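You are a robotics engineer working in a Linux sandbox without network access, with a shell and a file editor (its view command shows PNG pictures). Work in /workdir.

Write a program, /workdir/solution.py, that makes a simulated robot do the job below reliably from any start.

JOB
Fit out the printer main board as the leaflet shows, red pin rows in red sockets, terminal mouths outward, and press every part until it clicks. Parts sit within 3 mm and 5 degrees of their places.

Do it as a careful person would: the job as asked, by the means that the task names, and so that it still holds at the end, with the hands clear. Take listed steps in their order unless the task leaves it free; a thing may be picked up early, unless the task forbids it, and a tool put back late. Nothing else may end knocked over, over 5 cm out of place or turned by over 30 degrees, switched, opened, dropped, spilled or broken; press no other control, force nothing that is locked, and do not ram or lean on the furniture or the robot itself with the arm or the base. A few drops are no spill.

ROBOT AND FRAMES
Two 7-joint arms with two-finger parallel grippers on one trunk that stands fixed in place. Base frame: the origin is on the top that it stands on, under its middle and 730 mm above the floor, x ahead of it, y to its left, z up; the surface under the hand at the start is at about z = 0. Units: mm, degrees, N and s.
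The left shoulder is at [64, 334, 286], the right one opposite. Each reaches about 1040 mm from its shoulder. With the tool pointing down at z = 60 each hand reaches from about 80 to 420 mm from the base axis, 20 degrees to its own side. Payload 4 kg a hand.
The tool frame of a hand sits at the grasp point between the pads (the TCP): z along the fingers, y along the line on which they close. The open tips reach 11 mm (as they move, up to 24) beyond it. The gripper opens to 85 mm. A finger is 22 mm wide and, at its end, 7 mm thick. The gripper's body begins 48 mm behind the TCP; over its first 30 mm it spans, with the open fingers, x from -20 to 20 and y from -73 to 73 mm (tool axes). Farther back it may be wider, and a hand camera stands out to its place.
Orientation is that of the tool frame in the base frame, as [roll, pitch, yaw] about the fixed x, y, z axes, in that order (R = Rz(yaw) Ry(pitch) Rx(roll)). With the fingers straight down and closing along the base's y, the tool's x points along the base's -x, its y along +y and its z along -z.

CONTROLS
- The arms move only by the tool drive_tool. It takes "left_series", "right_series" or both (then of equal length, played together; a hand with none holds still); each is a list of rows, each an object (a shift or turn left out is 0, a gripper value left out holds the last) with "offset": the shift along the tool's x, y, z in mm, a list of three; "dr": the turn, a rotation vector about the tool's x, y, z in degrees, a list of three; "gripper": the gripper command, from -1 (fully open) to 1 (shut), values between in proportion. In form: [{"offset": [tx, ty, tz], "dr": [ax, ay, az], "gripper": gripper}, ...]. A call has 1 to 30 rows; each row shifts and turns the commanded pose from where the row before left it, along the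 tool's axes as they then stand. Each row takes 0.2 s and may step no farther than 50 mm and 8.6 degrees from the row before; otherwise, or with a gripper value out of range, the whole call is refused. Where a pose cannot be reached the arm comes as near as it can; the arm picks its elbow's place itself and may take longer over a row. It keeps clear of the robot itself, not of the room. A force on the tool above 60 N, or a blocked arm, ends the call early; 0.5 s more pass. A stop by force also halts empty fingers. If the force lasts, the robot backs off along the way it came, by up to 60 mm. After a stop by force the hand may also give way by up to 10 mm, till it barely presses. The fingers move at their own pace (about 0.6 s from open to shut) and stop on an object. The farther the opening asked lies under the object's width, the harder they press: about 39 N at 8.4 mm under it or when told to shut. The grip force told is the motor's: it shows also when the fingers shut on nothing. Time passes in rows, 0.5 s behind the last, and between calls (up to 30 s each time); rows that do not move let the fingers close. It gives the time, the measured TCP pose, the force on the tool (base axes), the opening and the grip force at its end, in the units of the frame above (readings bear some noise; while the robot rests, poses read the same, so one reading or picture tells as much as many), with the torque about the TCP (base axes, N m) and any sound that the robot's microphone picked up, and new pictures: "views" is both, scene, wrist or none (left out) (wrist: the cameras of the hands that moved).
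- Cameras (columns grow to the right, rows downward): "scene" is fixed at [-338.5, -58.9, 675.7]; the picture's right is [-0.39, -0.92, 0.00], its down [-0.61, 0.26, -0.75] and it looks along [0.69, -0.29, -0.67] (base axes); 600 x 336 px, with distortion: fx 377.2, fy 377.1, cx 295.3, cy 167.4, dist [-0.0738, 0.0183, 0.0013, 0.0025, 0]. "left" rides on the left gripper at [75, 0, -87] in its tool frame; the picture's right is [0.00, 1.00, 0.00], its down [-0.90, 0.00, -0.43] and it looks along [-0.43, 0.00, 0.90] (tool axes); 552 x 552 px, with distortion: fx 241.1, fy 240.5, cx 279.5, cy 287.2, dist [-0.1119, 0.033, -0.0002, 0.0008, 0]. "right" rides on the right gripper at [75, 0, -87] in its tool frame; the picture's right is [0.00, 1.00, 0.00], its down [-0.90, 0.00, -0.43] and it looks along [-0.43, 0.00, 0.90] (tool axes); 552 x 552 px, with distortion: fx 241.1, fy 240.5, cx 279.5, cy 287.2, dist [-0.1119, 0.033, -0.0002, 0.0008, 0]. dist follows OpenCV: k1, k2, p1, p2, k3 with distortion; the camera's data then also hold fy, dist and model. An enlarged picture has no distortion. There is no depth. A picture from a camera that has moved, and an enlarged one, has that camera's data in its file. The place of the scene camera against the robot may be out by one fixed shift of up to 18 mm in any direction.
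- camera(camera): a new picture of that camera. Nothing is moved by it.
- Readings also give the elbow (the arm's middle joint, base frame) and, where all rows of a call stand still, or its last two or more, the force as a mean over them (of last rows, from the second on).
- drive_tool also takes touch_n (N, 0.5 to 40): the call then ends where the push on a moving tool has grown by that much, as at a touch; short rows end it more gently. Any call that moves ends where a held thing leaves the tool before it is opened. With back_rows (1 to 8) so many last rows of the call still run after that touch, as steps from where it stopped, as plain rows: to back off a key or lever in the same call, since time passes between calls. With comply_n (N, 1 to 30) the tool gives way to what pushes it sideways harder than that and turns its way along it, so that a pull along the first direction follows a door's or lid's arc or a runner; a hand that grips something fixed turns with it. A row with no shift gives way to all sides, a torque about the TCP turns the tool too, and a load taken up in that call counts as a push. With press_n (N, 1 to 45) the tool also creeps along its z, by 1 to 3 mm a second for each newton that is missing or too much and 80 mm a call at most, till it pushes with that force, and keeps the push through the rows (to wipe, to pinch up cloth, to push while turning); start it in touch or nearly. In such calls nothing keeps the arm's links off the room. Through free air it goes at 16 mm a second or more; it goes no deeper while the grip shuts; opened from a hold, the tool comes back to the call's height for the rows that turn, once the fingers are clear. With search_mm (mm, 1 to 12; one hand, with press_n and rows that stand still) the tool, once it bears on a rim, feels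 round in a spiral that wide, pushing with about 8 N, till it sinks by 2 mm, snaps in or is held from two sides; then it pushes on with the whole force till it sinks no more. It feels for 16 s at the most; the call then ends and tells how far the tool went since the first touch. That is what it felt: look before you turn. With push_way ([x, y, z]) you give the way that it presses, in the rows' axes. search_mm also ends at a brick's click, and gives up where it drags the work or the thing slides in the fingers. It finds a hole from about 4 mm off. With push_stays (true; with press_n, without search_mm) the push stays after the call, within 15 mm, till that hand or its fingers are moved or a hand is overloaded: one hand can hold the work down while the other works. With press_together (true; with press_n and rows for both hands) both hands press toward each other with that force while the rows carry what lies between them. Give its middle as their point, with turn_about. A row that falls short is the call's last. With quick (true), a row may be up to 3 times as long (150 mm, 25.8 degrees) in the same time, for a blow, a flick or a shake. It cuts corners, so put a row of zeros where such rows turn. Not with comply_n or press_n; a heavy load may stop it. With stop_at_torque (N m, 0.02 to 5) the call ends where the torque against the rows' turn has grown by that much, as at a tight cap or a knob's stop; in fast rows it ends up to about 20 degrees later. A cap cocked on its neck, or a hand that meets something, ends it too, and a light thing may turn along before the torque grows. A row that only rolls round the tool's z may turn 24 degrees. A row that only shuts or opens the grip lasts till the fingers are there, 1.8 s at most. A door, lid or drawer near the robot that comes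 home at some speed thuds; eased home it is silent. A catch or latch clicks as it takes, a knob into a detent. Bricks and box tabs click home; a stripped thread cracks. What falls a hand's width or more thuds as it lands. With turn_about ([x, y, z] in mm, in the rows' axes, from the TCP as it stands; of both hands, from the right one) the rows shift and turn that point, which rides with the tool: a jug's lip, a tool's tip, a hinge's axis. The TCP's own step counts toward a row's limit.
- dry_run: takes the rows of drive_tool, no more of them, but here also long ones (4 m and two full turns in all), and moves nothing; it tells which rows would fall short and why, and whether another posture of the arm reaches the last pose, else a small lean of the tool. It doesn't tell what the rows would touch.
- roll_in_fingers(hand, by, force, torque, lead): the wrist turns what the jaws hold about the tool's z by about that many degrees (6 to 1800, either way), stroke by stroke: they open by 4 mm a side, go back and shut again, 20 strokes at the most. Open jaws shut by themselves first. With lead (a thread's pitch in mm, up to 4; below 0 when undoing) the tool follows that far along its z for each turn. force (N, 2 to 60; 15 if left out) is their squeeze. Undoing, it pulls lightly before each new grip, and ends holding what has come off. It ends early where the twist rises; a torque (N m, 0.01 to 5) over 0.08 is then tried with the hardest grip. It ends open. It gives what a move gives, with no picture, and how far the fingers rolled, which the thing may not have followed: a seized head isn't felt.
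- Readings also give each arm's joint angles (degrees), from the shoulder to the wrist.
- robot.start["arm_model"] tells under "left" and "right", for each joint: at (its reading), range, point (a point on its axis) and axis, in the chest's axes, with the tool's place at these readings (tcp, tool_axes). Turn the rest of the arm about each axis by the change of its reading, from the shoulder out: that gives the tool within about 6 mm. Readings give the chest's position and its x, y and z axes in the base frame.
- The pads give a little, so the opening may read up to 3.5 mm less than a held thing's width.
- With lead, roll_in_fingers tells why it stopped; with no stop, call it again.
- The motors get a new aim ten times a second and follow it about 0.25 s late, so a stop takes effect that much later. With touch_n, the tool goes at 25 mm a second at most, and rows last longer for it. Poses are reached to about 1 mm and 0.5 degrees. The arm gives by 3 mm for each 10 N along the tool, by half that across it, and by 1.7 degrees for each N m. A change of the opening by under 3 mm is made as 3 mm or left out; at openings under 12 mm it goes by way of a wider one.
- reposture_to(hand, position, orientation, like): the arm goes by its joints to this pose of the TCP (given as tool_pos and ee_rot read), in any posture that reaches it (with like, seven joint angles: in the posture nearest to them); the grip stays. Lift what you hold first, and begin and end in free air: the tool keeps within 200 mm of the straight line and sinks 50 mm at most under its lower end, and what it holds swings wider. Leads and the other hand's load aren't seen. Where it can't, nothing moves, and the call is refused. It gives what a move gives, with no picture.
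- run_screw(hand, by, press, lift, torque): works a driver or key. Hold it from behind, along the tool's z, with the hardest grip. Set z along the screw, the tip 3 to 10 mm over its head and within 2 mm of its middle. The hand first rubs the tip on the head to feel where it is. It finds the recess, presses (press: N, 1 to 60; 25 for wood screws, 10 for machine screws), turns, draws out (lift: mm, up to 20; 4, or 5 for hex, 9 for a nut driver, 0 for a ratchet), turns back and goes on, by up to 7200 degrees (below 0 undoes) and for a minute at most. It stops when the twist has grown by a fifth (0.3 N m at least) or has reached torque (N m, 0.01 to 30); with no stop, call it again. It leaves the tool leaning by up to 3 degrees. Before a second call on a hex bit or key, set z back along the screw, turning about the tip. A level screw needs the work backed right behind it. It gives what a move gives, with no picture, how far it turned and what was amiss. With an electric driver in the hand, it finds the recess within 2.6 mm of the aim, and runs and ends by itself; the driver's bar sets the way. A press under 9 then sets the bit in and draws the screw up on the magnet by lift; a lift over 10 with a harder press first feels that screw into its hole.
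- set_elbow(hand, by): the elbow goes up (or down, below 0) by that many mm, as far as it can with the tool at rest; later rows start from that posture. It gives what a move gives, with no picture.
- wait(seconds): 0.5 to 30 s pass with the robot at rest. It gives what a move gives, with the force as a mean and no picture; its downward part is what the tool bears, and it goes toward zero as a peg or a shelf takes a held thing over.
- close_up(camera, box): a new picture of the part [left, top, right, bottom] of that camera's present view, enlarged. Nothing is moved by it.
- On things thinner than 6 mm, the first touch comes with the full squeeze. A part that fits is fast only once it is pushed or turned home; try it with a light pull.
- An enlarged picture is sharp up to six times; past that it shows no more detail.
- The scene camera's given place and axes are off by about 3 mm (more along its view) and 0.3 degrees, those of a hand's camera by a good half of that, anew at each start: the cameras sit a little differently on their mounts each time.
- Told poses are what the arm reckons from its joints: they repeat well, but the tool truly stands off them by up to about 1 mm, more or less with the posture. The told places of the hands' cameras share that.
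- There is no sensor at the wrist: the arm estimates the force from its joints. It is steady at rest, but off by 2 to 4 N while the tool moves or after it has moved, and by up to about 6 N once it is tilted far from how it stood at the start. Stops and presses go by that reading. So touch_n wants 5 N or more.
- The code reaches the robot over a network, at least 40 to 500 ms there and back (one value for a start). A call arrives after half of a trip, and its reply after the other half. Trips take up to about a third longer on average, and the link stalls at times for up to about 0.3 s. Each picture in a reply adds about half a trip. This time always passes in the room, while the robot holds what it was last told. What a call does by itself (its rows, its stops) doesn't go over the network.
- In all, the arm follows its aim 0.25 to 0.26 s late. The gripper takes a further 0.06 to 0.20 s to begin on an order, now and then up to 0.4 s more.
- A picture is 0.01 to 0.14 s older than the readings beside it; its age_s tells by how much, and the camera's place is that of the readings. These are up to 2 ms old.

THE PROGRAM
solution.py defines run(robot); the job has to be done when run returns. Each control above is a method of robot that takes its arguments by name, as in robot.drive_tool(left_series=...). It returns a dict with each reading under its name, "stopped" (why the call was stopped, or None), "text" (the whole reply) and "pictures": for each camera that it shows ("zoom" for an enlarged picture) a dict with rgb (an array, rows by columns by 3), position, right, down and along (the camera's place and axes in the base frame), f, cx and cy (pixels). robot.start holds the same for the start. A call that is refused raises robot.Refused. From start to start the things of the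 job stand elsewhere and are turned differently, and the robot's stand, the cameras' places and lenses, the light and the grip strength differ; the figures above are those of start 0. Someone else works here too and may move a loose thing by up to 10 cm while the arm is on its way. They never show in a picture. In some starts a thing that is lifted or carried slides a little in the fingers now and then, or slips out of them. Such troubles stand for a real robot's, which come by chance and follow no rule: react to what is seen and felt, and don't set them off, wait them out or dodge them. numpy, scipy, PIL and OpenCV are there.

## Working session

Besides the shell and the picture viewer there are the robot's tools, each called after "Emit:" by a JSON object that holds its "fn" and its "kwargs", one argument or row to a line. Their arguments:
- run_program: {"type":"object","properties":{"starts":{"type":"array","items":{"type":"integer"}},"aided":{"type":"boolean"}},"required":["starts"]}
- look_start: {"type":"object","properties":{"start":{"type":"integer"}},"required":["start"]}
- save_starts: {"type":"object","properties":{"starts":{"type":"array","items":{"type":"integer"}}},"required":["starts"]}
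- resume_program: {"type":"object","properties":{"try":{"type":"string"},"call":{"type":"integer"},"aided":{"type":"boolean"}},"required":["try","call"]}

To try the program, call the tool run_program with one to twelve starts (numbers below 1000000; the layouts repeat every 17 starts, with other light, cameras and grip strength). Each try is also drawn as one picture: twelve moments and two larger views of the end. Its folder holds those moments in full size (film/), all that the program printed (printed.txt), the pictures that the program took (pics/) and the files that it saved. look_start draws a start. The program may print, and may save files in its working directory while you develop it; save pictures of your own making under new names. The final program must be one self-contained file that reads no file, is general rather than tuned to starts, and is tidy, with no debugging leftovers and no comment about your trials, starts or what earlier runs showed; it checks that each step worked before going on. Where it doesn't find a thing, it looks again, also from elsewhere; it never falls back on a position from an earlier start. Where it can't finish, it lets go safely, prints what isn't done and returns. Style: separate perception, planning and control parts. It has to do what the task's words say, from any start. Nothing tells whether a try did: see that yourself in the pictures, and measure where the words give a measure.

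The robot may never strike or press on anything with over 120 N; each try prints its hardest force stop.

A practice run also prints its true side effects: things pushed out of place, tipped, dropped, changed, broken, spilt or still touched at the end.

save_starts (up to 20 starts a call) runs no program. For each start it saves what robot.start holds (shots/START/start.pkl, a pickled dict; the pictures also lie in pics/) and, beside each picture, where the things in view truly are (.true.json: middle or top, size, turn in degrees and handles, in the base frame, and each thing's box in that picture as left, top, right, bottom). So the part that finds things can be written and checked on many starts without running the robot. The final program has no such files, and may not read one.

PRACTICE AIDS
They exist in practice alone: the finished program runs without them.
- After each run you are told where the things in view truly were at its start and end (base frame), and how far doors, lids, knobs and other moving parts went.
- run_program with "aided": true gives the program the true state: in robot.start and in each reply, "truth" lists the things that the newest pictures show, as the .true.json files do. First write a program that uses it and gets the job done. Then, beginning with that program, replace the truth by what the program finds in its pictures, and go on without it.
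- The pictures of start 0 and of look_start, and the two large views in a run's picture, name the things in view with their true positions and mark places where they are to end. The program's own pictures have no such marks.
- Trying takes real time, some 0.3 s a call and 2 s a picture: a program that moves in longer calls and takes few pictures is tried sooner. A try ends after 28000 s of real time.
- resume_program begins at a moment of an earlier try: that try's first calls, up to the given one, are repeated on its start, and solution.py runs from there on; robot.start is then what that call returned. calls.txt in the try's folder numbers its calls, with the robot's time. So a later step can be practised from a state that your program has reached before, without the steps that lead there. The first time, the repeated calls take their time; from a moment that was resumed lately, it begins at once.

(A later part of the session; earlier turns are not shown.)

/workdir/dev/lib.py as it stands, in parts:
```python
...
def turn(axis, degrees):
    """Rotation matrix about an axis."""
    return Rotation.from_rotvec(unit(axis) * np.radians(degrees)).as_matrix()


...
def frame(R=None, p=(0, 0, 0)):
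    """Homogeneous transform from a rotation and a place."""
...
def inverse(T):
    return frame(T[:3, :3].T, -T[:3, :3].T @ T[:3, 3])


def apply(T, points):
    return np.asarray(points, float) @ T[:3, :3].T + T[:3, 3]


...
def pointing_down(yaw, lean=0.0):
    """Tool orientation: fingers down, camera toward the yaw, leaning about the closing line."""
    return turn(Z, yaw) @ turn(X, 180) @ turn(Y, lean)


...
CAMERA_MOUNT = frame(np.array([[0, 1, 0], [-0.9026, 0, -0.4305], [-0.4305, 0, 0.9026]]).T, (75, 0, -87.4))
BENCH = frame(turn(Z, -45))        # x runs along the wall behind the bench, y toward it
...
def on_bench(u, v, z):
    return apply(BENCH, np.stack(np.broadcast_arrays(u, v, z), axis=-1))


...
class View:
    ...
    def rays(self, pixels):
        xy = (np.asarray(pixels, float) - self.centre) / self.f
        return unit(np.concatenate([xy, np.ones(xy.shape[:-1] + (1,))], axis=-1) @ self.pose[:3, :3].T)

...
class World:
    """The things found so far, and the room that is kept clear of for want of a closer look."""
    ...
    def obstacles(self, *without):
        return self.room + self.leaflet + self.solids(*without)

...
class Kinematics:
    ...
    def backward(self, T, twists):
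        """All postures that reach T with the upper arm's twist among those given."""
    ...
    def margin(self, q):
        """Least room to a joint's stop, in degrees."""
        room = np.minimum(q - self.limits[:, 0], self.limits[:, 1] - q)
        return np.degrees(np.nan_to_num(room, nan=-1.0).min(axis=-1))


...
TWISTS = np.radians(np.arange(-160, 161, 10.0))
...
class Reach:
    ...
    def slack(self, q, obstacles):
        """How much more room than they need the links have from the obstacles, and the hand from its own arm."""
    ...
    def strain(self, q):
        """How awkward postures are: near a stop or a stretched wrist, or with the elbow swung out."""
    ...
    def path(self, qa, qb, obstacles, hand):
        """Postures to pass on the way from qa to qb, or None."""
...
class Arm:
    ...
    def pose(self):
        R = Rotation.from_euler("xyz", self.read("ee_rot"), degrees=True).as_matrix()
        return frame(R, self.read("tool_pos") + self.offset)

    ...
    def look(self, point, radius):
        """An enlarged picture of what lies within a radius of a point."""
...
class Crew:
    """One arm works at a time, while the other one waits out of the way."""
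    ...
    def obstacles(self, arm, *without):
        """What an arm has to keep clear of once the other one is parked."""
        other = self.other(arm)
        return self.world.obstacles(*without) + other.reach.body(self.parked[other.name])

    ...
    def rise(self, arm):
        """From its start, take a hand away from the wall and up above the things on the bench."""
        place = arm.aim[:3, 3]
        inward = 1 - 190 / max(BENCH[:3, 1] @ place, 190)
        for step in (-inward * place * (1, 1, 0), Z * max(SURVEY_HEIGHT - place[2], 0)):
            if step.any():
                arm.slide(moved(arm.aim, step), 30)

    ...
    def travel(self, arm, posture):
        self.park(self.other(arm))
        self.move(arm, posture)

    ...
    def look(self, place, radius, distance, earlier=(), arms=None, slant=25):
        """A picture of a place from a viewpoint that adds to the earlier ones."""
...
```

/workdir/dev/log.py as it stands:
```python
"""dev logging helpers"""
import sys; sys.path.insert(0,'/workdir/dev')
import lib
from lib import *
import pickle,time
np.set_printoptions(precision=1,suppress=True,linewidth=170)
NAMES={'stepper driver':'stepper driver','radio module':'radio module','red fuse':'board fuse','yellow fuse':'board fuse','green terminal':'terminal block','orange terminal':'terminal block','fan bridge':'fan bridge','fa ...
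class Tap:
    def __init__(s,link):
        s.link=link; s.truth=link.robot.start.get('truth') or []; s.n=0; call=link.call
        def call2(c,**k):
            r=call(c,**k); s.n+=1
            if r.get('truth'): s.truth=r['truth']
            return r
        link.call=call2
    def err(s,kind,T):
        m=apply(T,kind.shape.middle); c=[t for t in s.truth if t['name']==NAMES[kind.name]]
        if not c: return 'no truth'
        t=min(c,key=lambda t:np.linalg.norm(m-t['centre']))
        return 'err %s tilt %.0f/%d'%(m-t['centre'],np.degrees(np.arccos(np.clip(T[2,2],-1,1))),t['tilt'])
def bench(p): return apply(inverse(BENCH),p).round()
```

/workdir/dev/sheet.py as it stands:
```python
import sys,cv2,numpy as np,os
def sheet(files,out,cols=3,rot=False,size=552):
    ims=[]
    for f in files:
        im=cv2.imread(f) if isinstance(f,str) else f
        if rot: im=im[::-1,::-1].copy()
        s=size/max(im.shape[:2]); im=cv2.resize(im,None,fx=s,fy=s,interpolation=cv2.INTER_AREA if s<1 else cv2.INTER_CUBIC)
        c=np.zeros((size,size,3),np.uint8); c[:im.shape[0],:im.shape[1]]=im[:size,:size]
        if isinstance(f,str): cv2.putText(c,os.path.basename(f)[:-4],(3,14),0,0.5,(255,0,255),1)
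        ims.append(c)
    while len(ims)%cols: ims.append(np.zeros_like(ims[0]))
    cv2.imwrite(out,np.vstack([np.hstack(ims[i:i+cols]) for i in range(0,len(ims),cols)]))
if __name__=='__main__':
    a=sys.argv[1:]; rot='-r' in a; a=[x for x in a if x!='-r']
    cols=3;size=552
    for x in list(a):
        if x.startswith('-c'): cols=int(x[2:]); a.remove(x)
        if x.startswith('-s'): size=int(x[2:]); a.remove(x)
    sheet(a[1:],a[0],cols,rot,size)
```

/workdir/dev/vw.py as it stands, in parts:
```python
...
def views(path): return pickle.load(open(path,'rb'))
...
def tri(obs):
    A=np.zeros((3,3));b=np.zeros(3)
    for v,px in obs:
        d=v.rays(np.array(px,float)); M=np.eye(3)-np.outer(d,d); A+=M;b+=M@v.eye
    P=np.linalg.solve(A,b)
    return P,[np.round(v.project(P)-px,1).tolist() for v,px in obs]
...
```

Emit:
{"fn": "run_program", "kwargs": {
  "starts": [9,0,13,6],
  "aided": true
}}

```text
start 9: the program ran to its end; ended at 366 s after 148 calls; force stops 0; side effects: none; picture: runs/013_start9/film.png
truly, at the start (base frame, mm): printer main board middle [263.0, -249.0, 39.0], turned -45.0 degrees; stepper driver middle [133.0, -66.0, 19.0], turned 25.0 degrees; stepper driver middle [155.0, -43.0, 19.0], turned 134.0 degrees; stepper driver middle [288.0, -139.0, 19.0], turned -94.0 degrees; stepper driver middle [96.0, -113.0, 19.0], turned 154.0 degrees; stepper driver middle [171.0, 24.0, 7.0], turned 8.0 degrees; radio module middle [163.0, -156.0, 19.0], turned -45.0 degrees; board fuse middle [255.0, -401.0, 14.0], turned -11.0 degrees; board fuse middle [161.0, -356.0, 2.0], turned -98.0 degrees; terminal block middle [448.0, -307.0, 19.0], turned 171.0 degrees; terminal block middle [201.0, -337.0, 19.0], turned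 -176.0 degrees; fan bridge middle [81.0, -180.0, 26.0], turned -45.0 degrees; driver fan middle [339.0, -368.0, 19.0], turned -131.0 degrees; main board leaflet middle [390.0, -11.0, 133.0], turned -39.0 degrees
truly, at the end (base frame, mm): printer main board middle [263.0, -249.0, 39.0], turned -45.0 degrees; stepper driver middle [133.0, -66.0, 19.0], turned 25.0 degrees; stepper driver middle [155.0, -43.0, 19.0], turned 134.0 degrees; stepper driver middle [288.0, -139.0, 19.0], turned -94.0 degrees; stepper driver middle [96.0, -113.0, 19.0], turned 154.0 degrees; stepper driver middle [171.0, 24.0, 7.0], turned 8.0 degrees; radio module middle [163.0, -156.0, 19.0], turned -45.0 degrees; board fuse middle [255.0, -401.0, 14.0], turned -11.0 degrees; board fuse middle [161.0, -356.0, 2.0], turned -98.0 degrees; terminal block middle [448.0, -307.0, 19.0], turned 171.0 degrees; terminal block middle [201.0, -337.0, 19.0], turned -176.0 degrees; fan bridge middle [81.0, -180.0, 26.0], turned -45.0 degrees; driver fan middle [339.0, -368.0, 19.0], turned -131.0 degrees; small work board middle [248.0, -247.0, 11.0], turned -45.0 degrees; main board leaflet middle [390.0, -11.0, 133.0], turned -39.0 degrees; gearbox leaflet middle [614.0, -390.0, -228.0], turned -45.0 degrees
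err [-0.6 -0.8 -0. ] tilt 0/0
  rec 52 fan 2 [87. 38. 16.] m 0.40 s 0.15 True err [-265.8  325.3   -4.4] tilt 116/0
  rec 57 green terminal 2 [90. 35. 16.] m 0.70 s 0.14 True err [-111.1  326.9  -23.4] tilt 137/90
  rec 60 green terminal 3 [71. 56. -4.] m 0.48 s 0.04 True err [-112.1  320.4  -20. ] tilt 111/90
  rec 62 green terminal 4 [75. 51. -1.] m 0.40 s 0.03 True err [-110.   318.6  -17.7] tilt 112/90
  rec 69 green terminal 2 [90. 56. 16.] m 0.28 s 0.06 False err [-103.7  325.5  -22.2] tilt 89/90
  rec 77 fan 2 [91. 22. 16.] m 0.52 s 0.36 True err [-277.3  328.4  -20.6] tilt 130/0
  rec 81 fan 3 [72. 16. -2.] m 0.52 s 0.08 True err [-271.3  328.7  -19.3] tilt 72/0
  rec 84 fan 4 [76. 20. -0.] m 0.57 s 0.14 True err [-262.6  332.2  -28. ] tilt 98/0
  rec 89 stepper driver 2 [103. 122.  16.] m 0.86 s 0.64 True err [-0.9 -0.   0.9] tilt 104/104
  rec 89 radio module 2 [103. 122.  16.] m 0.36 s 0.05 True err [  3.2 181.2 -13. ] tilt 127/0
  rec 93 stepper driver 2 [124.  80.  16.] m 0.87 s 0.78 True err [-0.8 -0.5  0.7] tilt 104/104
  rec 93 radio module 2 [124.  80.  16.] m 0.39 s 0.04 True err [-20.4 123.5  -6.7] tilt 52/0
  rec 99 stepper driver 2 [133. -15.  16.] m 0.89 s 0.67 True err [-0.5 -0.3  0.9] tilt 104/104
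  rec 99 radio module 2 [133. -15.  16.] m 0.42 s 0.03 True err [-72.5  51.6 -11.8] tilt 85/0
  rec 104 orange terminal 2 [136.  43.  16.] m 0.09 s 0.06 True err [-74.5 271.6  -3.4] tilt 170/90
  rec 108 stepper driver 2 [140.  53.  16.] m 0.85 s 0.64 True err [-1.2 -0.4  1.1] tilt 104/104
  rec 108 radio module 2 [140.  53.  16.] m 0.50 s 0.07 True err [-21.2 100.4   2.4] tilt 134/0
  rec 112 stepper driver 2 [215.  19.  16.] m 0.38 s 0.04 True err [ 68.4 -29.7  -3.9] tilt 72/104
  rec 112 radio module 2 [215.  19.  16.] m 0.86 s 0.61 True err [-1.2  0.1  0.8] tilt 1/0
  rec 116 yellow fuse 2 [301. 118.  16.] m 0.12 s 0.07 True err [124.6 220.7   9.2] tilt 126/87
  rec 120 stepper driver 2 [302. 102.  16.] m 0.86 s 0.65 True err [-0.4 -0.1  1.2] tilt 105/104
  rec 125 yellow fuse 2 [ 368. -139.   16.] m 0.92 s 0.64 True err [-0.2 -0.7  0.8] tilt 88/87
  rec 129 orange terminal 2 [377. -96.  16.] m 0.91 s 0.58 True err [-1.  -0.7 -0. ] tilt 88/90
  rec 133 fan 2 [495. -20.  16.] m 0.95 s 0.80 True err [-0.3 -0.   0.1] tilt 0/0
  rec 137 green terminal 2 [532. 101.  16.] m 0.91 s 0.59 True err [-1.  -0.2 -0.5] tilt 90/90
  rec 141 red fuse 2 [ 464. -106.   16.] m 0.94 s 0.73 True err [-1.2 -0.1  0.7] tilt 89/87
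missing [] call 141 351.2 89

start 0: the program ran to its end; ended at 325 s after 127 calls; force stops 0; side effects: none; picture: runs/013_start0/film.png
truly, at the start (base frame, mm): printer main board middle [263.0, -249.0, 39.0], turned -45.0 degrees; stepper driver middle [228.0, -79.0, 19.0], turned -162.0 degrees; stepper driver middle [211.0, -18.0, 7.0], turned -24.0 degrees; stepper driver middle [209.0, -110.0, 23.0], turned -45.0 degrees; stepper driver middle [35.0, -202.0, 11.0], turned 105.0 degrees; stepper driver middle [169.0, 15.0, 11.0], turned 43.0 degrees; radio module middle [105.0, -28.0, 19.0], turned -9.0 degrees; board fuse middle [205.0, -341.0, 14.0], turned -173.0 degrees; board fuse middle [327.0, -176.0, 14.0], turned 143.0 degrees; terminal block middle [303.0, -386.0, 19.0], turned 43.0 degrees; terminal block middle [339.0, -335.0, 19.0], turned -79.0 degrees; fan bridge middle [81.0, -180.0, 26.0], turned -45.0 degrees; driver fan middle [227.0, -397.0, 15.0], turned -52.0 degrees; main board leaflet middle [470.0, -93.0, 133.0], turned -50.0 degrees; small work board middle [247.0, -247.0, 11.0], turned -45.0 degrees
truly, at the end (base frame, mm): printer main board middle [263.0, -249.0, 39.0], turned -45.0 degrees; stepper driver middle [228.0, -79.0, 19.0], turned -162.0 degrees; stepper driver middle [211.0, -18.0, 7.0], turned -24.0 degrees; stepper driver middle [209.0, -110.0, 23.0], turned -45.0 degrees; stepper driver middle [35.0, -202.0, 11.0], turned 105.0 degrees; stepper driver middle [169.0, 15.0, 11.0], turned 43.0 degrees; radio module middle [105.0, -28.0, 19.0], turned -9.0 degrees; board fuse middle [205.0, -341.0, 14.0], turned -173.0 degrees; board fuse middle [327.0, -176.0, 14.0], turned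 143.0 degrees; terminal block middle [303.0, -386.0, 19.0], turned 43.0 degrees; terminal block middle [339.0, -335.0, 19.0], turned -79.0 degrees; fan bridge middle [81.0, -180.0, 26.0], turned -45.0 degrees; driver fan middle [227.0, -397.0, 15.0], turned -52.0 degrees; small work board middle [247.0, -247.0, 11.0], turned -45.0 degrees; main board leaflet middle [470.0, -93.0, 133.0], turned -50.0 degrees; gearbox leaflet middle [614.0, -390.0, -228.0], turned -45.0 degrees
  rec 24 main board 4 [346.  31.  16.] m 0.83 s 0.51 True err [-0.1  0.9 -0.9] tilt 0/0
  rec 35 main board 4 [361.  11.  29.] m 0.78 s 0.31 True err [-0.5  0.4 -2.2] tilt 0/0
  rec 50 fan bridge 2 [184. -70.  16.] m 0.94 s 0.82 True err [ 0.5  0.4 -1.1] tilt 0/0
  rec 55 green terminal 2 [70. 53. 16.] m 0.44 s 0.06 True err [-261.8  323.8  -10.6] tilt 106/90
  rec 57 green terminal 3 [62. 47.  8.] m 0.30 s 0.03 True err [-263.5  329.   -11.1] tilt 60/90
  rec 61 stepper driver 2 [73. 64. 16.] m 0.54 s 0.09 True err [-75.  -51.7   5.5] tilt 76/0
  rec 61 radio module 2 [73. 64. 16.] m 0.85 s 0.60 True err [-0.4  0.9 -0.5] tilt 0/0
  rec 65 fan 2 [79. 35. 16.] m 0.60 s 0.14 True err [-132.6  376.2   -3.1] tilt 75/24
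  rec 68 fan 3 [81. 52. 12.] m 0.56 s 0.05 True err [-141.1  379.7  -14.1] tilt 82/24
  rec 71 fan 4 [73. 49.  1.] m 0.56 s 0.07 True err [-138.9  379.8  -11.6] tilt 102/24
  rec 78 stepper driver 2 [108. 132.  16.] m 0.83 s 0.71 True err [-0.   1.3  0.2] tilt 0/0
  rec 82 stepper driver 2 [156. 130.  16.] m 0.90 s 0.72 True err [0.4 0.7 0.4] tilt 104/104
  rec 86 stepper driver 2 [ 182. -118.   16.] m 0.88 s 0.78 True err [-0.4  0.1 -0.9] tilt 179/180
  rec 90 yellow fuse 2 [211. 119.  16.] m 0.16 s 0.11 True err [-90.8 107.3   9.8] tilt 120/90
  rec 94 stepper driver 2 [214. 101.  16.] m 0.81 s 0.60 True err [-0.7  0.3 -0.1] tilt 104/104
  rec 98 stepper driver 2 [217.  76.  16.] m 0.81 s 0.64 True err [-0.2  0.9  0.4] tilt 0/0
  rec 102 yellow fuse 2 [354. 110.  16.] m 0.94 s 0.42 True err [-0.3  1.5  0.3] tilt 89/90
  rec 106 fan 2 [ 440. -117.   16.] m 0.98 s 0.91 True err [0.1 1.3 0.3] tilt 24/24
  rec 110 orange terminal 2 [476.   3.  16.] m 0.98 s 0.66 True err [-0.6  0.7 -0.4] tilt 90/90
  rec 115 green terminal 2 [486. -58.  16.] m 0.97 s 0.66 True err [-0.2  1.   0.3] tilt 90/90
  rec 120 red fuse 2 [383. -87.  16.] m 0.97 s 0.73 True err [-0.2  0.3 -0.8] tilt 86/87
missing [] call 120 309.5 75

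start 13: the program ran to its end; ended at 1118 s after 408 calls; force stops 0; side effects: pressed on west shelf with the arm or base; picture: runs/013_start13/film.png
truly, at the start (base frame, mm): printer main board middle [234.0, -451.0, 33.0], turned -41.0 degrees; stepper driver middle [165.0, 12.0, 11.0], turned 44.0 degrees; stepper driver middle [303.0, -151.0, 19.0], turned 64.0 degrees; stepper driver middle [178.0, -263.0, 19.0], turned -67.0 degrees; stepper driver middle [60.0, -223.0, 11.0], turned 98.0 degrees; radio module middle [215.0, -92.0, 19.0], turned -78.0 degrees; board fuse middle [250.0, -308.0, 14.0], turned -102.0 degrees; board fuse middle [320.0, -243.0, 14.0], turned -39.0 degrees; terminal block middle [368.0, -256.0, 19.0], turned 2.0 degrees; terminal block middle [165.0, -344.0, 7.0], turned -177.0 degrees; fan bridge middle [85.0, -176.0, 26.0], turned -45.0 degrees; driver fan middle [293.0, -370.0, 19.0], turned -145.0 degrees; main board leaflet middle [422.0, -82.0, 133.0], turned -46.0 degrees; small work board middle [251.0, -244.0, 11.0], turned -45.0 degrees
truly, at the end (base frame, mm): printer main board middle [234.0, -451.0, 33.0], turned -41.0 degrees; stepper driver middle [165.0, 12.0, 11.0], turned 44.0 degrees; stepper driver middle [303.0, -151.0, 19.0], turned 64.0 degrees; stepper driver middle [178.0, -263.0, 19.0], turned -67.0 degrees; radio module middle [215.0, -92.0, 19.0], turned -78.0 degrees; board fuse middle [310.0, -321.0, 14.0], turned -103.0 degrees; board fuse middle [320.0, -243.0, 14.0], turned -39.0 degrees; terminal block middle [368.0, -256.0, 19.0], turned 2.0 degrees; terminal block middle [165.0, -344.0, 7.0], turned -177.0 degrees; fan bridge middle [85.0, -176.0, 26.0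], turned -45.0 degrees; driver fan middle [293.0, -370.0, 19.0], turned -145.0 degrees; small work board middle [251.0, -244.0, 11.0], turned -45.0 degrees; main board leaflet middle [422.0, -82.0, 133.0], turned -46.0 degrees; gearbox leaflet middle [614.0, -390.0, -228.0], turned -45.0 degrees
 rec 303 green terminal 3 [ 294. -153.  -21.] m 0.49 s 0.04 True err [-64.4  32.8 -25.2] tilt 140/90
  rec 306 green terminal 4 [ 291. -149.  -18.] m 0.33 s 0.03 True err [-62.1  31.8 -29.3] tilt 24/90
  rec 312 green terminal 2 [ 279. -130.   16.] m 0.79 s 0.17 True err [-65.4  38.5 -27.3] tilt 76/90
  rec 314 green terminal 3 [ 286. -146.  -20.] m 0.51 s 0.05 True err [-64.   33.4 -38.7] tilt 89/90
  rec 319 green terminal 4 [ 291. -148.  -32.] m 0.37 s 0.04 True err [-63.8  36.  -30. ] tilt 159/90
  rec 325 green terminal 2 [ 281. -116.   16.] m 0.75 s 0.11 True err [-63.3  34.8 -27.6] tilt 112/90
  rec 327 green terminal 3 [ 291. -147.  -21.] m 0.58 s 0.04 True err [-62.7  35.  -25.6] tilt 116/90
  rec 330 green terminal 4 [ 291. -146.  -19.] m 0.42 s 0.06 True err [-60.3  34.2 -29.9] tilt 114/90
  rec 339 orange terminal 2 [304. -55.  16.] m 0.16 s 0.04 True err [11.6 95.  38. ] tilt 166/90
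  rec 343 stepper driver 2 [316. -61.  16.] m 0.85 s 0.74 True err [0.7 0.8 0.5] tilt 105/104
  rec 348 stepper driver 2 [317. 119.  16.] m 0.89 s 0.72 True err [0.6 0.4 0.5] tilt 104/104
  rec 353 green terminal 2 [ 318. -136.   16.] m 0.75 s 0.04 True err [-55.   32.7 -19.7] tilt 137/90
  rec 357 green terminal 3 [ 298. -142.  -13.] m 0.62 s 0.04 True err [-59.6  36.2 -21.7] tilt 148/90
  rec 360 green terminal 4 [ 292. -143.  -15.] m 0.52 s 0.12 True err [-51.3  34.2 -22.9] tilt 118/90
  rec 367 orange terminal 2 [ 366. -125.   16.] m 0.77 s 0.11 True err [  4.9   0.8 -11.5] tilt 116/90
  rec 369 orange terminal 3 [ 363. -123.   -5.] m 0.82 s 0.07 True err [ 5.4 -0.6 -7.5] tilt 125/90
  rec 372 orange terminal 4 [ 364. -123.   -0.] m 0.81 s 0.05 True err [ 7.8  0.3 -7.3] tilt 126/90
  rec 376 yellow fuse 2 [395.  53.  16.] m 0.87 s 0.55 True err [0.9 0.5 0.3] tilt 85/87
  rec 380 green terminal 2 [441.  81.  16.] m 0.93 s 0.55 True err [ 0.9 -0.1 -0.4] tilt 91/90
  rec 384 fan 2 [465. -54.  16.] m 0.95 s 0.75 True err [0.3 0.6 0.3] tilt 0/0
  rec 392 red fuse 2 [ 204. -118.   16.] m 0.42 s 0.12 True err [-183.    79.2   -5.3] tilt 97/87
  rec 392 stepper driver 2 [ 204. -118.   16.] m 0.86 s 0.61 True err [1.  1.  0.3] tilt 179/180
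  rec 397 red fuse 2 [392. -41.  16.] m 0.58 s 0.30 True err [-58.9  12.5  -1.4] tilt 85/87
  rec 399 red fuse 3 [396. -41.  13.] m 0.42 s 0.21 True err [-58.9  13.1  -0.9] tilt 86/87
  rec 401 red fuse 4 [395. -40.  13.] m 0.36 s 0.10 True err [-64.9  16.1   0.9] tilt 93/87
missing ['red fuse', 'orange terminal'] call 401 1100.2 241

start 6: the program ran to its end; ended at 418 s after 153 calls; force stops 0; side effects: none; picture: runs/013_start6/film.png
truly, at the start (base frame, mm): printer main board middle [263.0, -249.0, 39.0], turned -45.0 degrees; stepper driver middle [139.0, -290.0, 19.0], turned 81.0 degrees; stepper driver middle [176.0, -67.0, 19.0], turned -75.0 degrees; stepper driver middle [143.0, -147.0, 19.0], turned -57.0 degrees; stepper driver middle [276.0, -131.0, 19.0], turned 54.0 degrees; radio module middle [183.0, -120.0, 19.0], turned -59.0 degrees; board fuse middle [399.0, -353.0, 14.0], turned -160.0 degrees; board fuse middle [343.0, -171.0, 2.0], turned 116.0 degrees; terminal block middle [262.0, -426.0, 14.0], turned 100.0 degrees; terminal block middle [230.0, -356.0, 19.0], turned -29.0 degrees; fan bridge middle [81.0, -180.0, 26.0], turned -45.0 degrees; driver fan middle [357.0, -326.0, 19.0], turned 63.0 degrees; main board leaflet middle [445.0, -79.0, 133.0], turned -49.0 degrees; small work board middle [247.0, -247.0, 11.0], turned -45.0 degrees
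truly, at the end (base frame, mm): printer main board middle [263.0, -249.0, 39.0], turned -45.0 degrees; stepper driver middle [139.0, -290.0, 19.0], turned 81.0 degrees; stepper driver middle [176.0, -67.0, 19.0], turned -75.0 degrees; stepper driver middle [143.0, -147.0, 19.0], turned -57.0 degrees; stepper driver middle [276.0, -131.0, 19.0], turned 54.0 degrees; radio module middle [183.0, -120.0, 19.0], turned -59.0 degrees; board fuse middle [399.0, -353.0, 14.0], turned -160.0 degrees; board fuse middle [343.0, -171.0, 2.0], turned 116.0 degrees; fan bridge middle [81.0, -180.0, 26.0], turned -45.0 degrees; driver fan middle [357.0, -326.0, 19.0], turned 63.0 degrees; small work board middle [247.0, -247.0, 11.0], turned -45.0 degrees; main board leaflet middle [445.0, -79.0, 133.0], turned -49.0 degrees
 0/0
  rec 53 fan bridge 2 [186. -72.  16.] m 0.94 s 0.84 True err [-0.2 -1.5 -0.6] tilt 0/0
  rec 58 green terminal 2 [77. 56. 16.] m 0.49 s 0.05 True err [-145.9  327.8   -6. ] tilt 110/90
  rec 60 green terminal 3 [79. 40. 13.] m 0.48 s 0.05 True err [-143.7  331.8   -4. ] tilt 128/90
  rec 62 green terminal 4 [78. 44. 15.] m 0.36 s 0.04 True err [-146.7  330.6   -6.5] tilt 128/90
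  rec 66 green terminal 2 [84. 37. 16.] m 0.40 s 0.04 True err [-119.5  329.6   26. ] tilt 132/90
  rec 69 green terminal 3 [97. 59. 45.] m 0.26 s 0.02 True err [-126.8  333.2   17.3] tilt 165/90
  rec 75 stepper driver 2 [86. 91. 16.] m 0.90 s 0.76 True err [-0.4 -0.6 -0.2] tilt 57/57
  rec 75 radio module 2 [86. 91. 16.] m 0.51 s 0.07 True err [-56.8 122.5  -7.5] tilt 102/0
  rec 82 fan 2 [86. 43. 16.] m 0.46 s 0.11 True err [-262.8  299.1    8.8] tilt 82/0
  rec 84 fan 3 [86. 48. 28.] m 0.36 s 0.12 True err [-263.4  298.7    2.9] tilt 100/0
  rec 88 stepper driver 2 [174.  75.  16.] m 0.85 s 0.71 True err [-0.1 -1.2  0.1] tilt 104/104
  rec 88 radio module 2 [174.  75.  16.] m 0.38 s 0.05 True err [-6.8 47.4 -4.3] tilt 79/0
  rec 92 orange terminal 2 [200.  -2.  16.] m 0.04 s 0.05 False err [-91.  210.1 -16.8] tilt 26/90
  rec 96 stepper driver 2 [203.  62.  16.] m 0.33 s 0.05 True err [  4.2 -42.1 -13.6] tilt 100/104
  rec 96 radio module 2 [203.  62.  16.] m 0.80 s 0.62 True err [-0.2 -0.5 -0.5] tilt 0/0
  rec 100 stepper driver 2 [207.  -4.  16.] m 0.84 s 0.69 True err [-0.4 -1.2  0.3] tilt 104/104
  rec 106 stepper driver 2 [284. 113.  16.] m 0.91 s 0.74 True err [ 0.3 -1.3  0.7] tilt 105/105
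  rec 111 stepper driver 2 [ 297. -101.   16.] m 0.62 s 0.20 True err [-1.6 -1.9 -5.8] tilt 100/104
  rec 116 stepper driver 3 [ 304. -109.   13.] m 0.76 s 0.51 True err [-0.1 -1.6  0.2] tilt 104/104
  rec 122 green terminal 2 [ 322. -146.   16.] m 0.62 s 0.02 True err [-136.3   44.5  -50.8] tilt 79/90
  rec 124 green terminal 3 [ 287. -154.  -32.] m 0.30 s 0.04 True err [-130.6   43.9  -44.7] tilt 77/90
  rec 130 yellow fuse 2 [359. 117.  16.] m 0.88 s 0.70 True err [-1.   0.1  1.8] tilt 86/87
  rec 135 orange terminal 2 [413. -90.  16.] m 0.98 s 0.76 True err [-0.5 -0.5  0.4] tilt 91/90
  rec 139 fan 2 [480.  25.  16.] m 0.84 s 0.72 True err [-0.7 -0.4  0.9] tilt 0/0
  rec 143 green terminal 2 [ 486. -117.   16.] m 0.85 s 0.51 True err [-1.  -0.6  1.7] tilt 58/59
  rec 147 red fuse 2 [528.  32.  16.] m 0.82 s 0.76 True err [-0.5 -0.4  1.5] tilt 87/87
missing [] call 147 406.2 89
```

View /workdir/runs/013_start13/film.png

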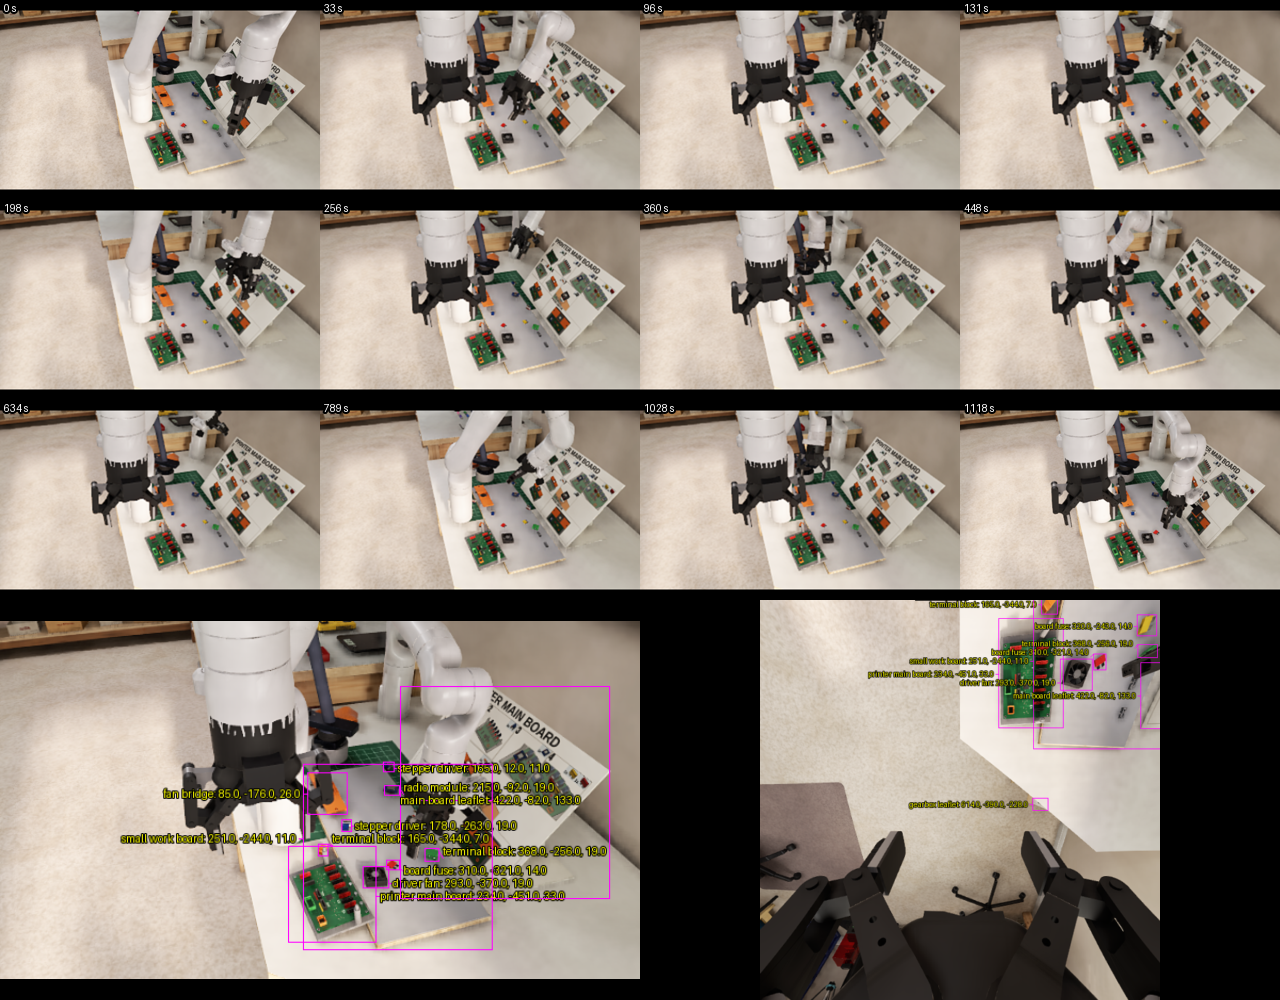

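```bash
cd /workdir; cut -c1-70 runs/013_start13/printed.txt | head -60 | awk '{printf "%s %s %s %s%s%s | ", $2,$3,$5,$6,$7,$8}'; grep -v "reposture_to$\|close_up$\|drive_tool$" runs/013_start13/calls.txt | head
```

```text
24 main 4 [454.-141. | 33 main 4 [484.-152. | 48 fan 2 [184.-64.16.] | 53 green 2 [62.-30. | 55 green 3 [57.-11. | 58 green 4 [57.-5. | 64 green 2 [63.-156. | 66 green 3 [70.-153. | 72 green 4 [80.-158. | 84 green 2 [65.35.16.] | 87 green 3 [58.54.22.] | 92 green 4 [58.54.12.] | 98 green 2 [68.19.16.] | 101 green 3 [56.37.3.] | 103 green 4 [53.39.-0.] | 107 green 2 [69.62.16.] | 110 green 3 [65.46.20.] | 115 green 4 [58.43.16.] | 121 fan [79. 35.16.]m | 125 fan [80. 33.9.]m | 127 fan [80. 34.12.]m | 133 green 2 [81.57.16.] | 136 green 3 [61.53.12.] | 138 green 4 [57.55.9.] | 142 green 2 [81.34.16.] | 144 green 3 [66.38.15.] | 148 green 4 [58.37.3.] | 152 green 2 [81.-135. | 156 green 3 [102.-138. | 158 green 4 [111.-125. | 166 green 2 [83.80.16.] | 169 green 3 [80.67.27.] | 171 green 4 [59.58.3.] | 175 green 2 [84.-154. | 180 green 3 [97.-126. | 182 green 4 [101.-127. | 190 green 2 [91.11.16.] | 193 green 3 [63.35.11.] | 198 green 4 [68.38.17.] | 202 green 2 [104.-152. | 212 stepper 2 [108.121.16.] | 212 radio 2 [108.121.16.] | 216 green 2 [109.-135. | 220 green 2 [115.-116. | 224 green 2 [135.-112. | 227 green 3 [111.-118. | 229 green 4 [111.-113. | 234 stepper 2 [170.-132. | 234 radio 2 [170.-132. | 238 green 2 [180.-113. | 240 green 3 [169.-113. | 245 green 4 [167.-113. | 249 green 2 [188.-128. | 252 green 3 [192.-135. | 256 green 4 [202.-140. | 262 orange 2 [198.-103. | 266 green 2 [202.-135. | 270 green 3 [197.-136. | 276 green 4 [198.-136. | 282 green 2 [214.-115. | 
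```

```bash
cd /workdir && ls runs/00[3-7]_start0/pics/*.png | xargs -n1 basename | tr '\n' ' ' | cut -c1-1500; echo; python3 dev/sheet.py dev/o.png -c2 -s640 runs/013_start13/film/04*.png runs/013_start13/film/07*.png runs/013_start13/film/08*.png runs/013_start13/film/09*.png; python3 -c "
import cv2; a=cv2.imread('/workdir/dev/o.png'); import numpy as np; cv2.imwrite('/workdir/dev/o.png',np.vstack([a[:360],a[640:1000]]))"
```

```text
000_left.png 000_right.png 000_scene.png 001_zoom.png 005_right.png 006_zoom.png 007_zoom.png 008_zoom.png 009_zoom.png 010_zoom.png 000_left.png 000_right.png 000_scene.png 004_right.png 006_right.png 008_zoom.png 009_zoom.png 010_zoom.png 011_zoom.png 012_zoom.png 013_zoom.png 014_zoom.png 017_right.png 018_zoom.png 019_zoom.png 020_zoom.png 000_left.png 000_right.png 000_scene.png 007_right.png 008_zoom.png 012_right.png 013_zoom.png 000_left.png 000_right.png 000_scene.png 003_zoom.png 006_zoom.png 008_zoom.png 010_zoom.png 013_zoom.png 015_zoom.png 017_zoom.png 020_zoom.png 022_zoom.png 025_zoom.png 028_zoom.png 031_zoom.png 033_zoom.png 037_zoom.png 039_zoom.png 042_zoom.png 045_zoom.png 048_zoom.png 050_zoom.png 052_zoom.png 055_zoom.png 057_zoom.png 059_zoom.png 062_zoom.png 000_left.png 000_right.png 000_scene.png 006_right.png 007_zoom.png 009_right.png 010_zoom.png 014_right.png 015_zoom.png 018_right.png 019_zoom.png 021_right.png 022_zoom.png 025_right.png 026_zoom.png 028_right.png 029_zoom.png 031_right.png 032_zoom.png 035_right.png 036_zoom.png 038_right.png 039_zoom.png 
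```

View /workdir/dev/o.png

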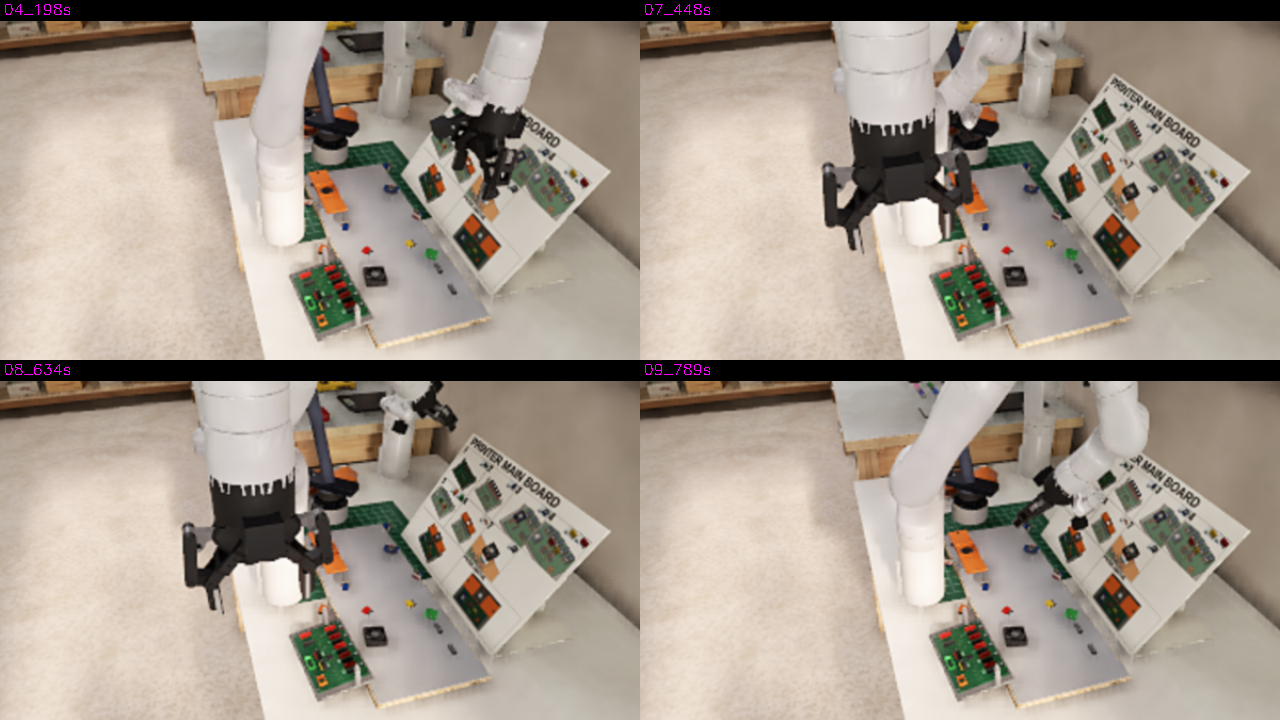

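```bash
cd /workdir && cat > solution.py <<'E'
import sys; sys.path.insert(0,'/workdir/dev')
from log import *
def run(robot):
    w=World(); c=Crew(robot,w); L,R=c.arms.values(); c.rise(L); c.rise(R); V=[]
    for (u,v,z),az in (((560,0,520),150),((560,0,520),100),((560,0,520),50),((330,-480,520),120),((330,-480,520),170),((330,-480,520),250),((650,-300,520),150),((650,-300,520),-20)):
        done=False
        for lean in (80,70,60):
          for sgn in (1,-1):
            T=frame(pointing_down(az-45+(0 if sgn>0 else 180),0)@turn(Y,sgn*lean),on_bench(u,v,z))
            q=R.reach.kin.backward(T,TWISTS); q=q[R.reach.kin.margin(q)>5]
            if not len(q): continue
            q=q[R.reach.slack(q,c.obstacles(R)+w.unexplored)>0]
            if not len(q): continue
            q=q[np.argsort(R.reach.strain(q))]
            try: c.travel(R,q[0])
            except Setback: continue
            view=R.look(apply(R.pose@CAMERA_MOUNT,[0,0,300]),600); V.append(view); print(len(V)-1,u,v,az,lean,sgn,apply(inverse(BENCH),view.eye),BENCH[:3,:3].T@view.pose[:3,2]); done=True; break
          if done: break
    pickle.dump(V,open('room.pkl','wb'))
E
```

```text
(no output)
```

Emit:
{"fn": "run_program", "kwargs": {
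  "starts": [13],
  "aided": true
}}

```text
start 13: the program ran to its end; ended at 79 s after 29 calls; force stops 0; side effects: none; picture: runs/014_start13/film.png
truly, at the start (base frame, mm): printer main board middle [234.0, -451.0, 33.0], turned -41.0 degrees; stepper driver middle [165.0, 12.0, 11.0], turned 44.0 degrees; stepper driver middle [303.0, -151.0, 19.0], turned 64.0 degrees; stepper driver middle [178.0, -263.0, 19.0], turned -67.0 degrees; stepper driver middle [60.0, -223.0, 11.0], turned 98.0 degrees; radio module middle [215.0, -92.0, 19.0], turned -78.0 degrees; board fuse middle [250.0, -308.0, 14.0], turned -102.0 degrees; board fuse middle [320.0, -243.0, 14.0], turned -39.0 degrees; terminal block middle [368.0, -256.0, 19.0], turned 2.0 degrees; terminal block middle [165.0, -344.0, 7.0], turned -177.0 degrees; fan bridge middle [85.0, -176.0, 26.0], turned -45.0 degrees; driver fan middle [293.0, -370.0, 19.0], turned -145.0 degrees; main board leaflet middle [422.0, -82.0, 133.0], turned -46.0 degrees; small work board middle [251.0, -244.0, 11.0], turned -45.0 degrees
truly, at the end (base frame, mm): printer main board middle [234.0, -451.0, 33.0], turned -41.0 degrees; stepper driver middle [165.0, 12.0, 11.0], turned 44.0 degrees; stepper driver middle [303.0, -151.0, 19.0], turned 64.0 degrees; stepper driver middle [178.0, -263.0, 19.0], turned -67.0 degrees; stepper driver middle [60.0, -223.0, 11.0], turned 98.0 degrees; radio module middle [215.0, -92.0, 19.0], turned -78.0 degrees; board fuse middle [250.0, -308.0, 14.0], turned -102.0 degrees; board fuse middle [320.0, -243.0, 14.0], turned -39.0 degrees; terminal block middle [368.0, -256.0, 19.0], turned 2.0 degrees; terminal block middle [165.0, -344.0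, 7.0], turned -177.0 degrees; fan bridge middle [85.0, -176.0, 26.0], turned -45.0 degrees; driver fan middle [293.0, -370.0, 19.0], turned -145.0 degrees; main board leaflet middle [422.0, -82.0, 133.0], turned -46.0 degrees
0 560 0 150 80 1 [623.9 -36.3 609.1] [-0.7  0.4 -0.6]
1 560 0 100 80 1 [572.6 -71.3 609.1] [-0.1  0.8 -0.6]
2 560 0 50 80 1 [512.9 -55.8 609. ] [ 0.5  0.6 -0.6]
3 330 -480 170 80 1 [ 401.4 -491.5  609.1] [-0.8  0.1 -0.6]
4 330 -480 250 80 1 [ 354.6 -411.6  609.4] [-0.3 -0.8 -0.6]
5 650 -300 -20 80 1 [ 581.5 -275.1  609.1] [ 0.8 -0.3 -0.6]
```

```bash
cd /workdir && python3 dev/sheet.py dev/o.png -c3 -s430 runs/014_start13/pics/*zoom.png
```

```text
(no output)
```

View /workdir/dev/o.png

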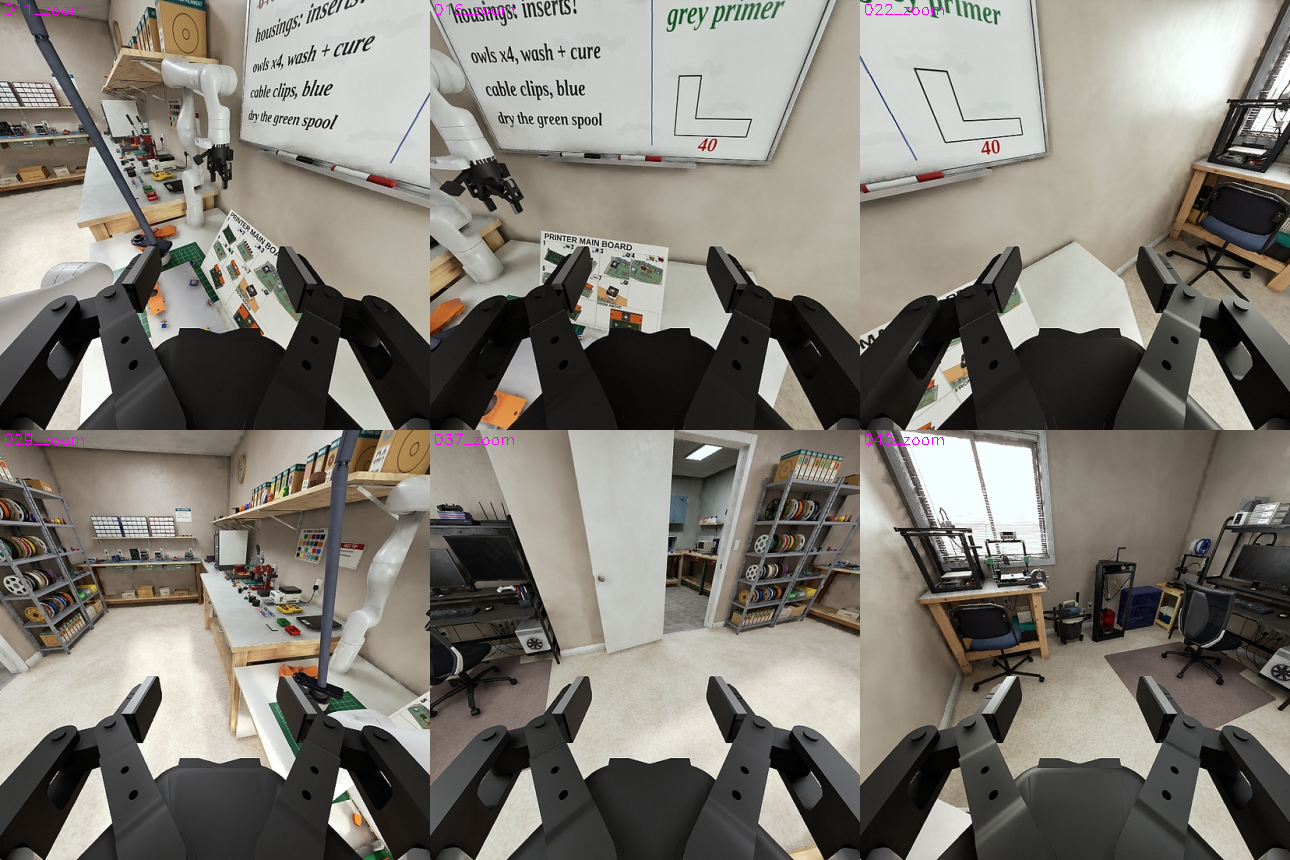

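```bash
cd /workdir && python3 - <<'E'
import sys; sys.path.insert(0,'dev')
from vw import *
V=views('runs/014_start13/room.pkl'); print(V[0].rgb.shape)
a=V[0].rgb[0:300,150:480,::-1]; b=V[3].rgb[0:300,440:770,::-1]
print(a.shape,b.shape)
cv2.imwrite('dev/o.png',cv2.resize(np.hstack([a,b]),None,fx=2,fy=2,interpolation=cv2.INTER_CUBIC))
E
```

```text
(552, 552, 3)
(300, 330, 3) (300, 112, 3)
```

View /workdir/dev/o.png

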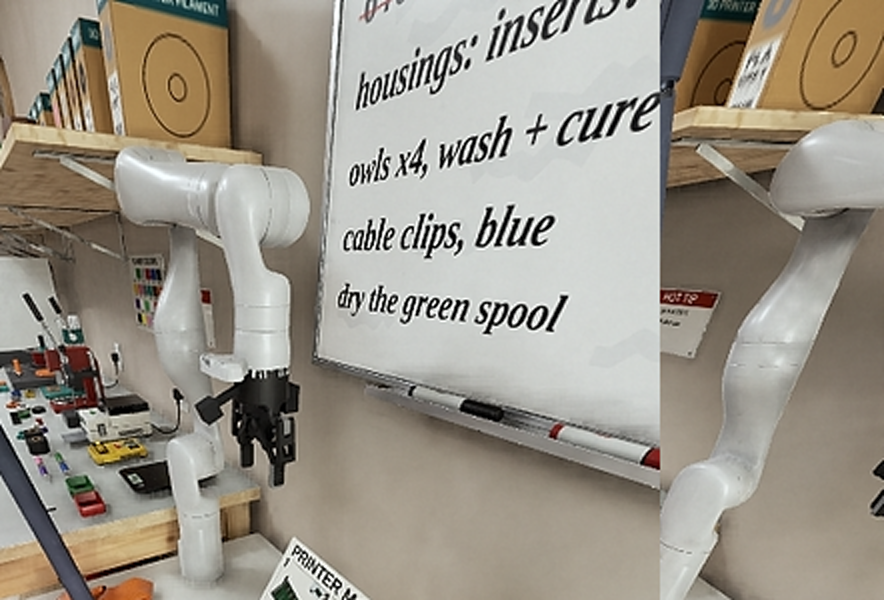

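```bash
cd /workdir && python3 - <<'E'
import sys; sys.path.insert(0,'dev')
from vw import *
V=views('runs/014_start13/room.pkl'); B=inverse(BENCH)
a=lambda x,y:(150+x/2,y/2); b=lambda x,y:(440+(x-660)/2,y/2)
for n,p,q in (('corner top',a(14,123),b(697,107)),('brace top',a(62,158),b(700,146))):
    P,e=tri([(V[0],p),(V[3],q)]); print(n,apply(B,P),e)
u=apply(B,P)[0]
def on_u(v,px,u):
    e=apply(B,v.eye); d=B[:3,:3]@v.rays(np.array(px)); return e+d*(u-e[0])/d[0]
for px in (a(262,153),a(262,166),a(14,138),a(222,248)): print(on_u(V[0],px,-215),on_u(V[0],px,-250))
for n,p,q in (('bench2 corner',(104,287),(296,278)),):
    P,e=tri([(V[0],p),(V[3],q)]); print(n,apply(B,P),e)
E
```

```text
corner top [-308.74   98.22  770.86] [[-0.0, -0.1], [-0.0, 0.1]]
brace top [-358.67  165.32  745.12] [[0.1, 0.3], [0.1, -0.3]]
[-215.    450.76  756.19] [-250.    471.08  762.33]
[-215.    450.88  740.7 ] [-250.    471.21  746.19]
[-215.     80.57  740.41] [-250.     85.45  745.89]
[-215.    372.6   631.71] [-250.    389.66  632.65]
bench2 corner [-355.71 -290.8    96.77] [[-0.0, -0.6], [-0.1, 0.5]]
```

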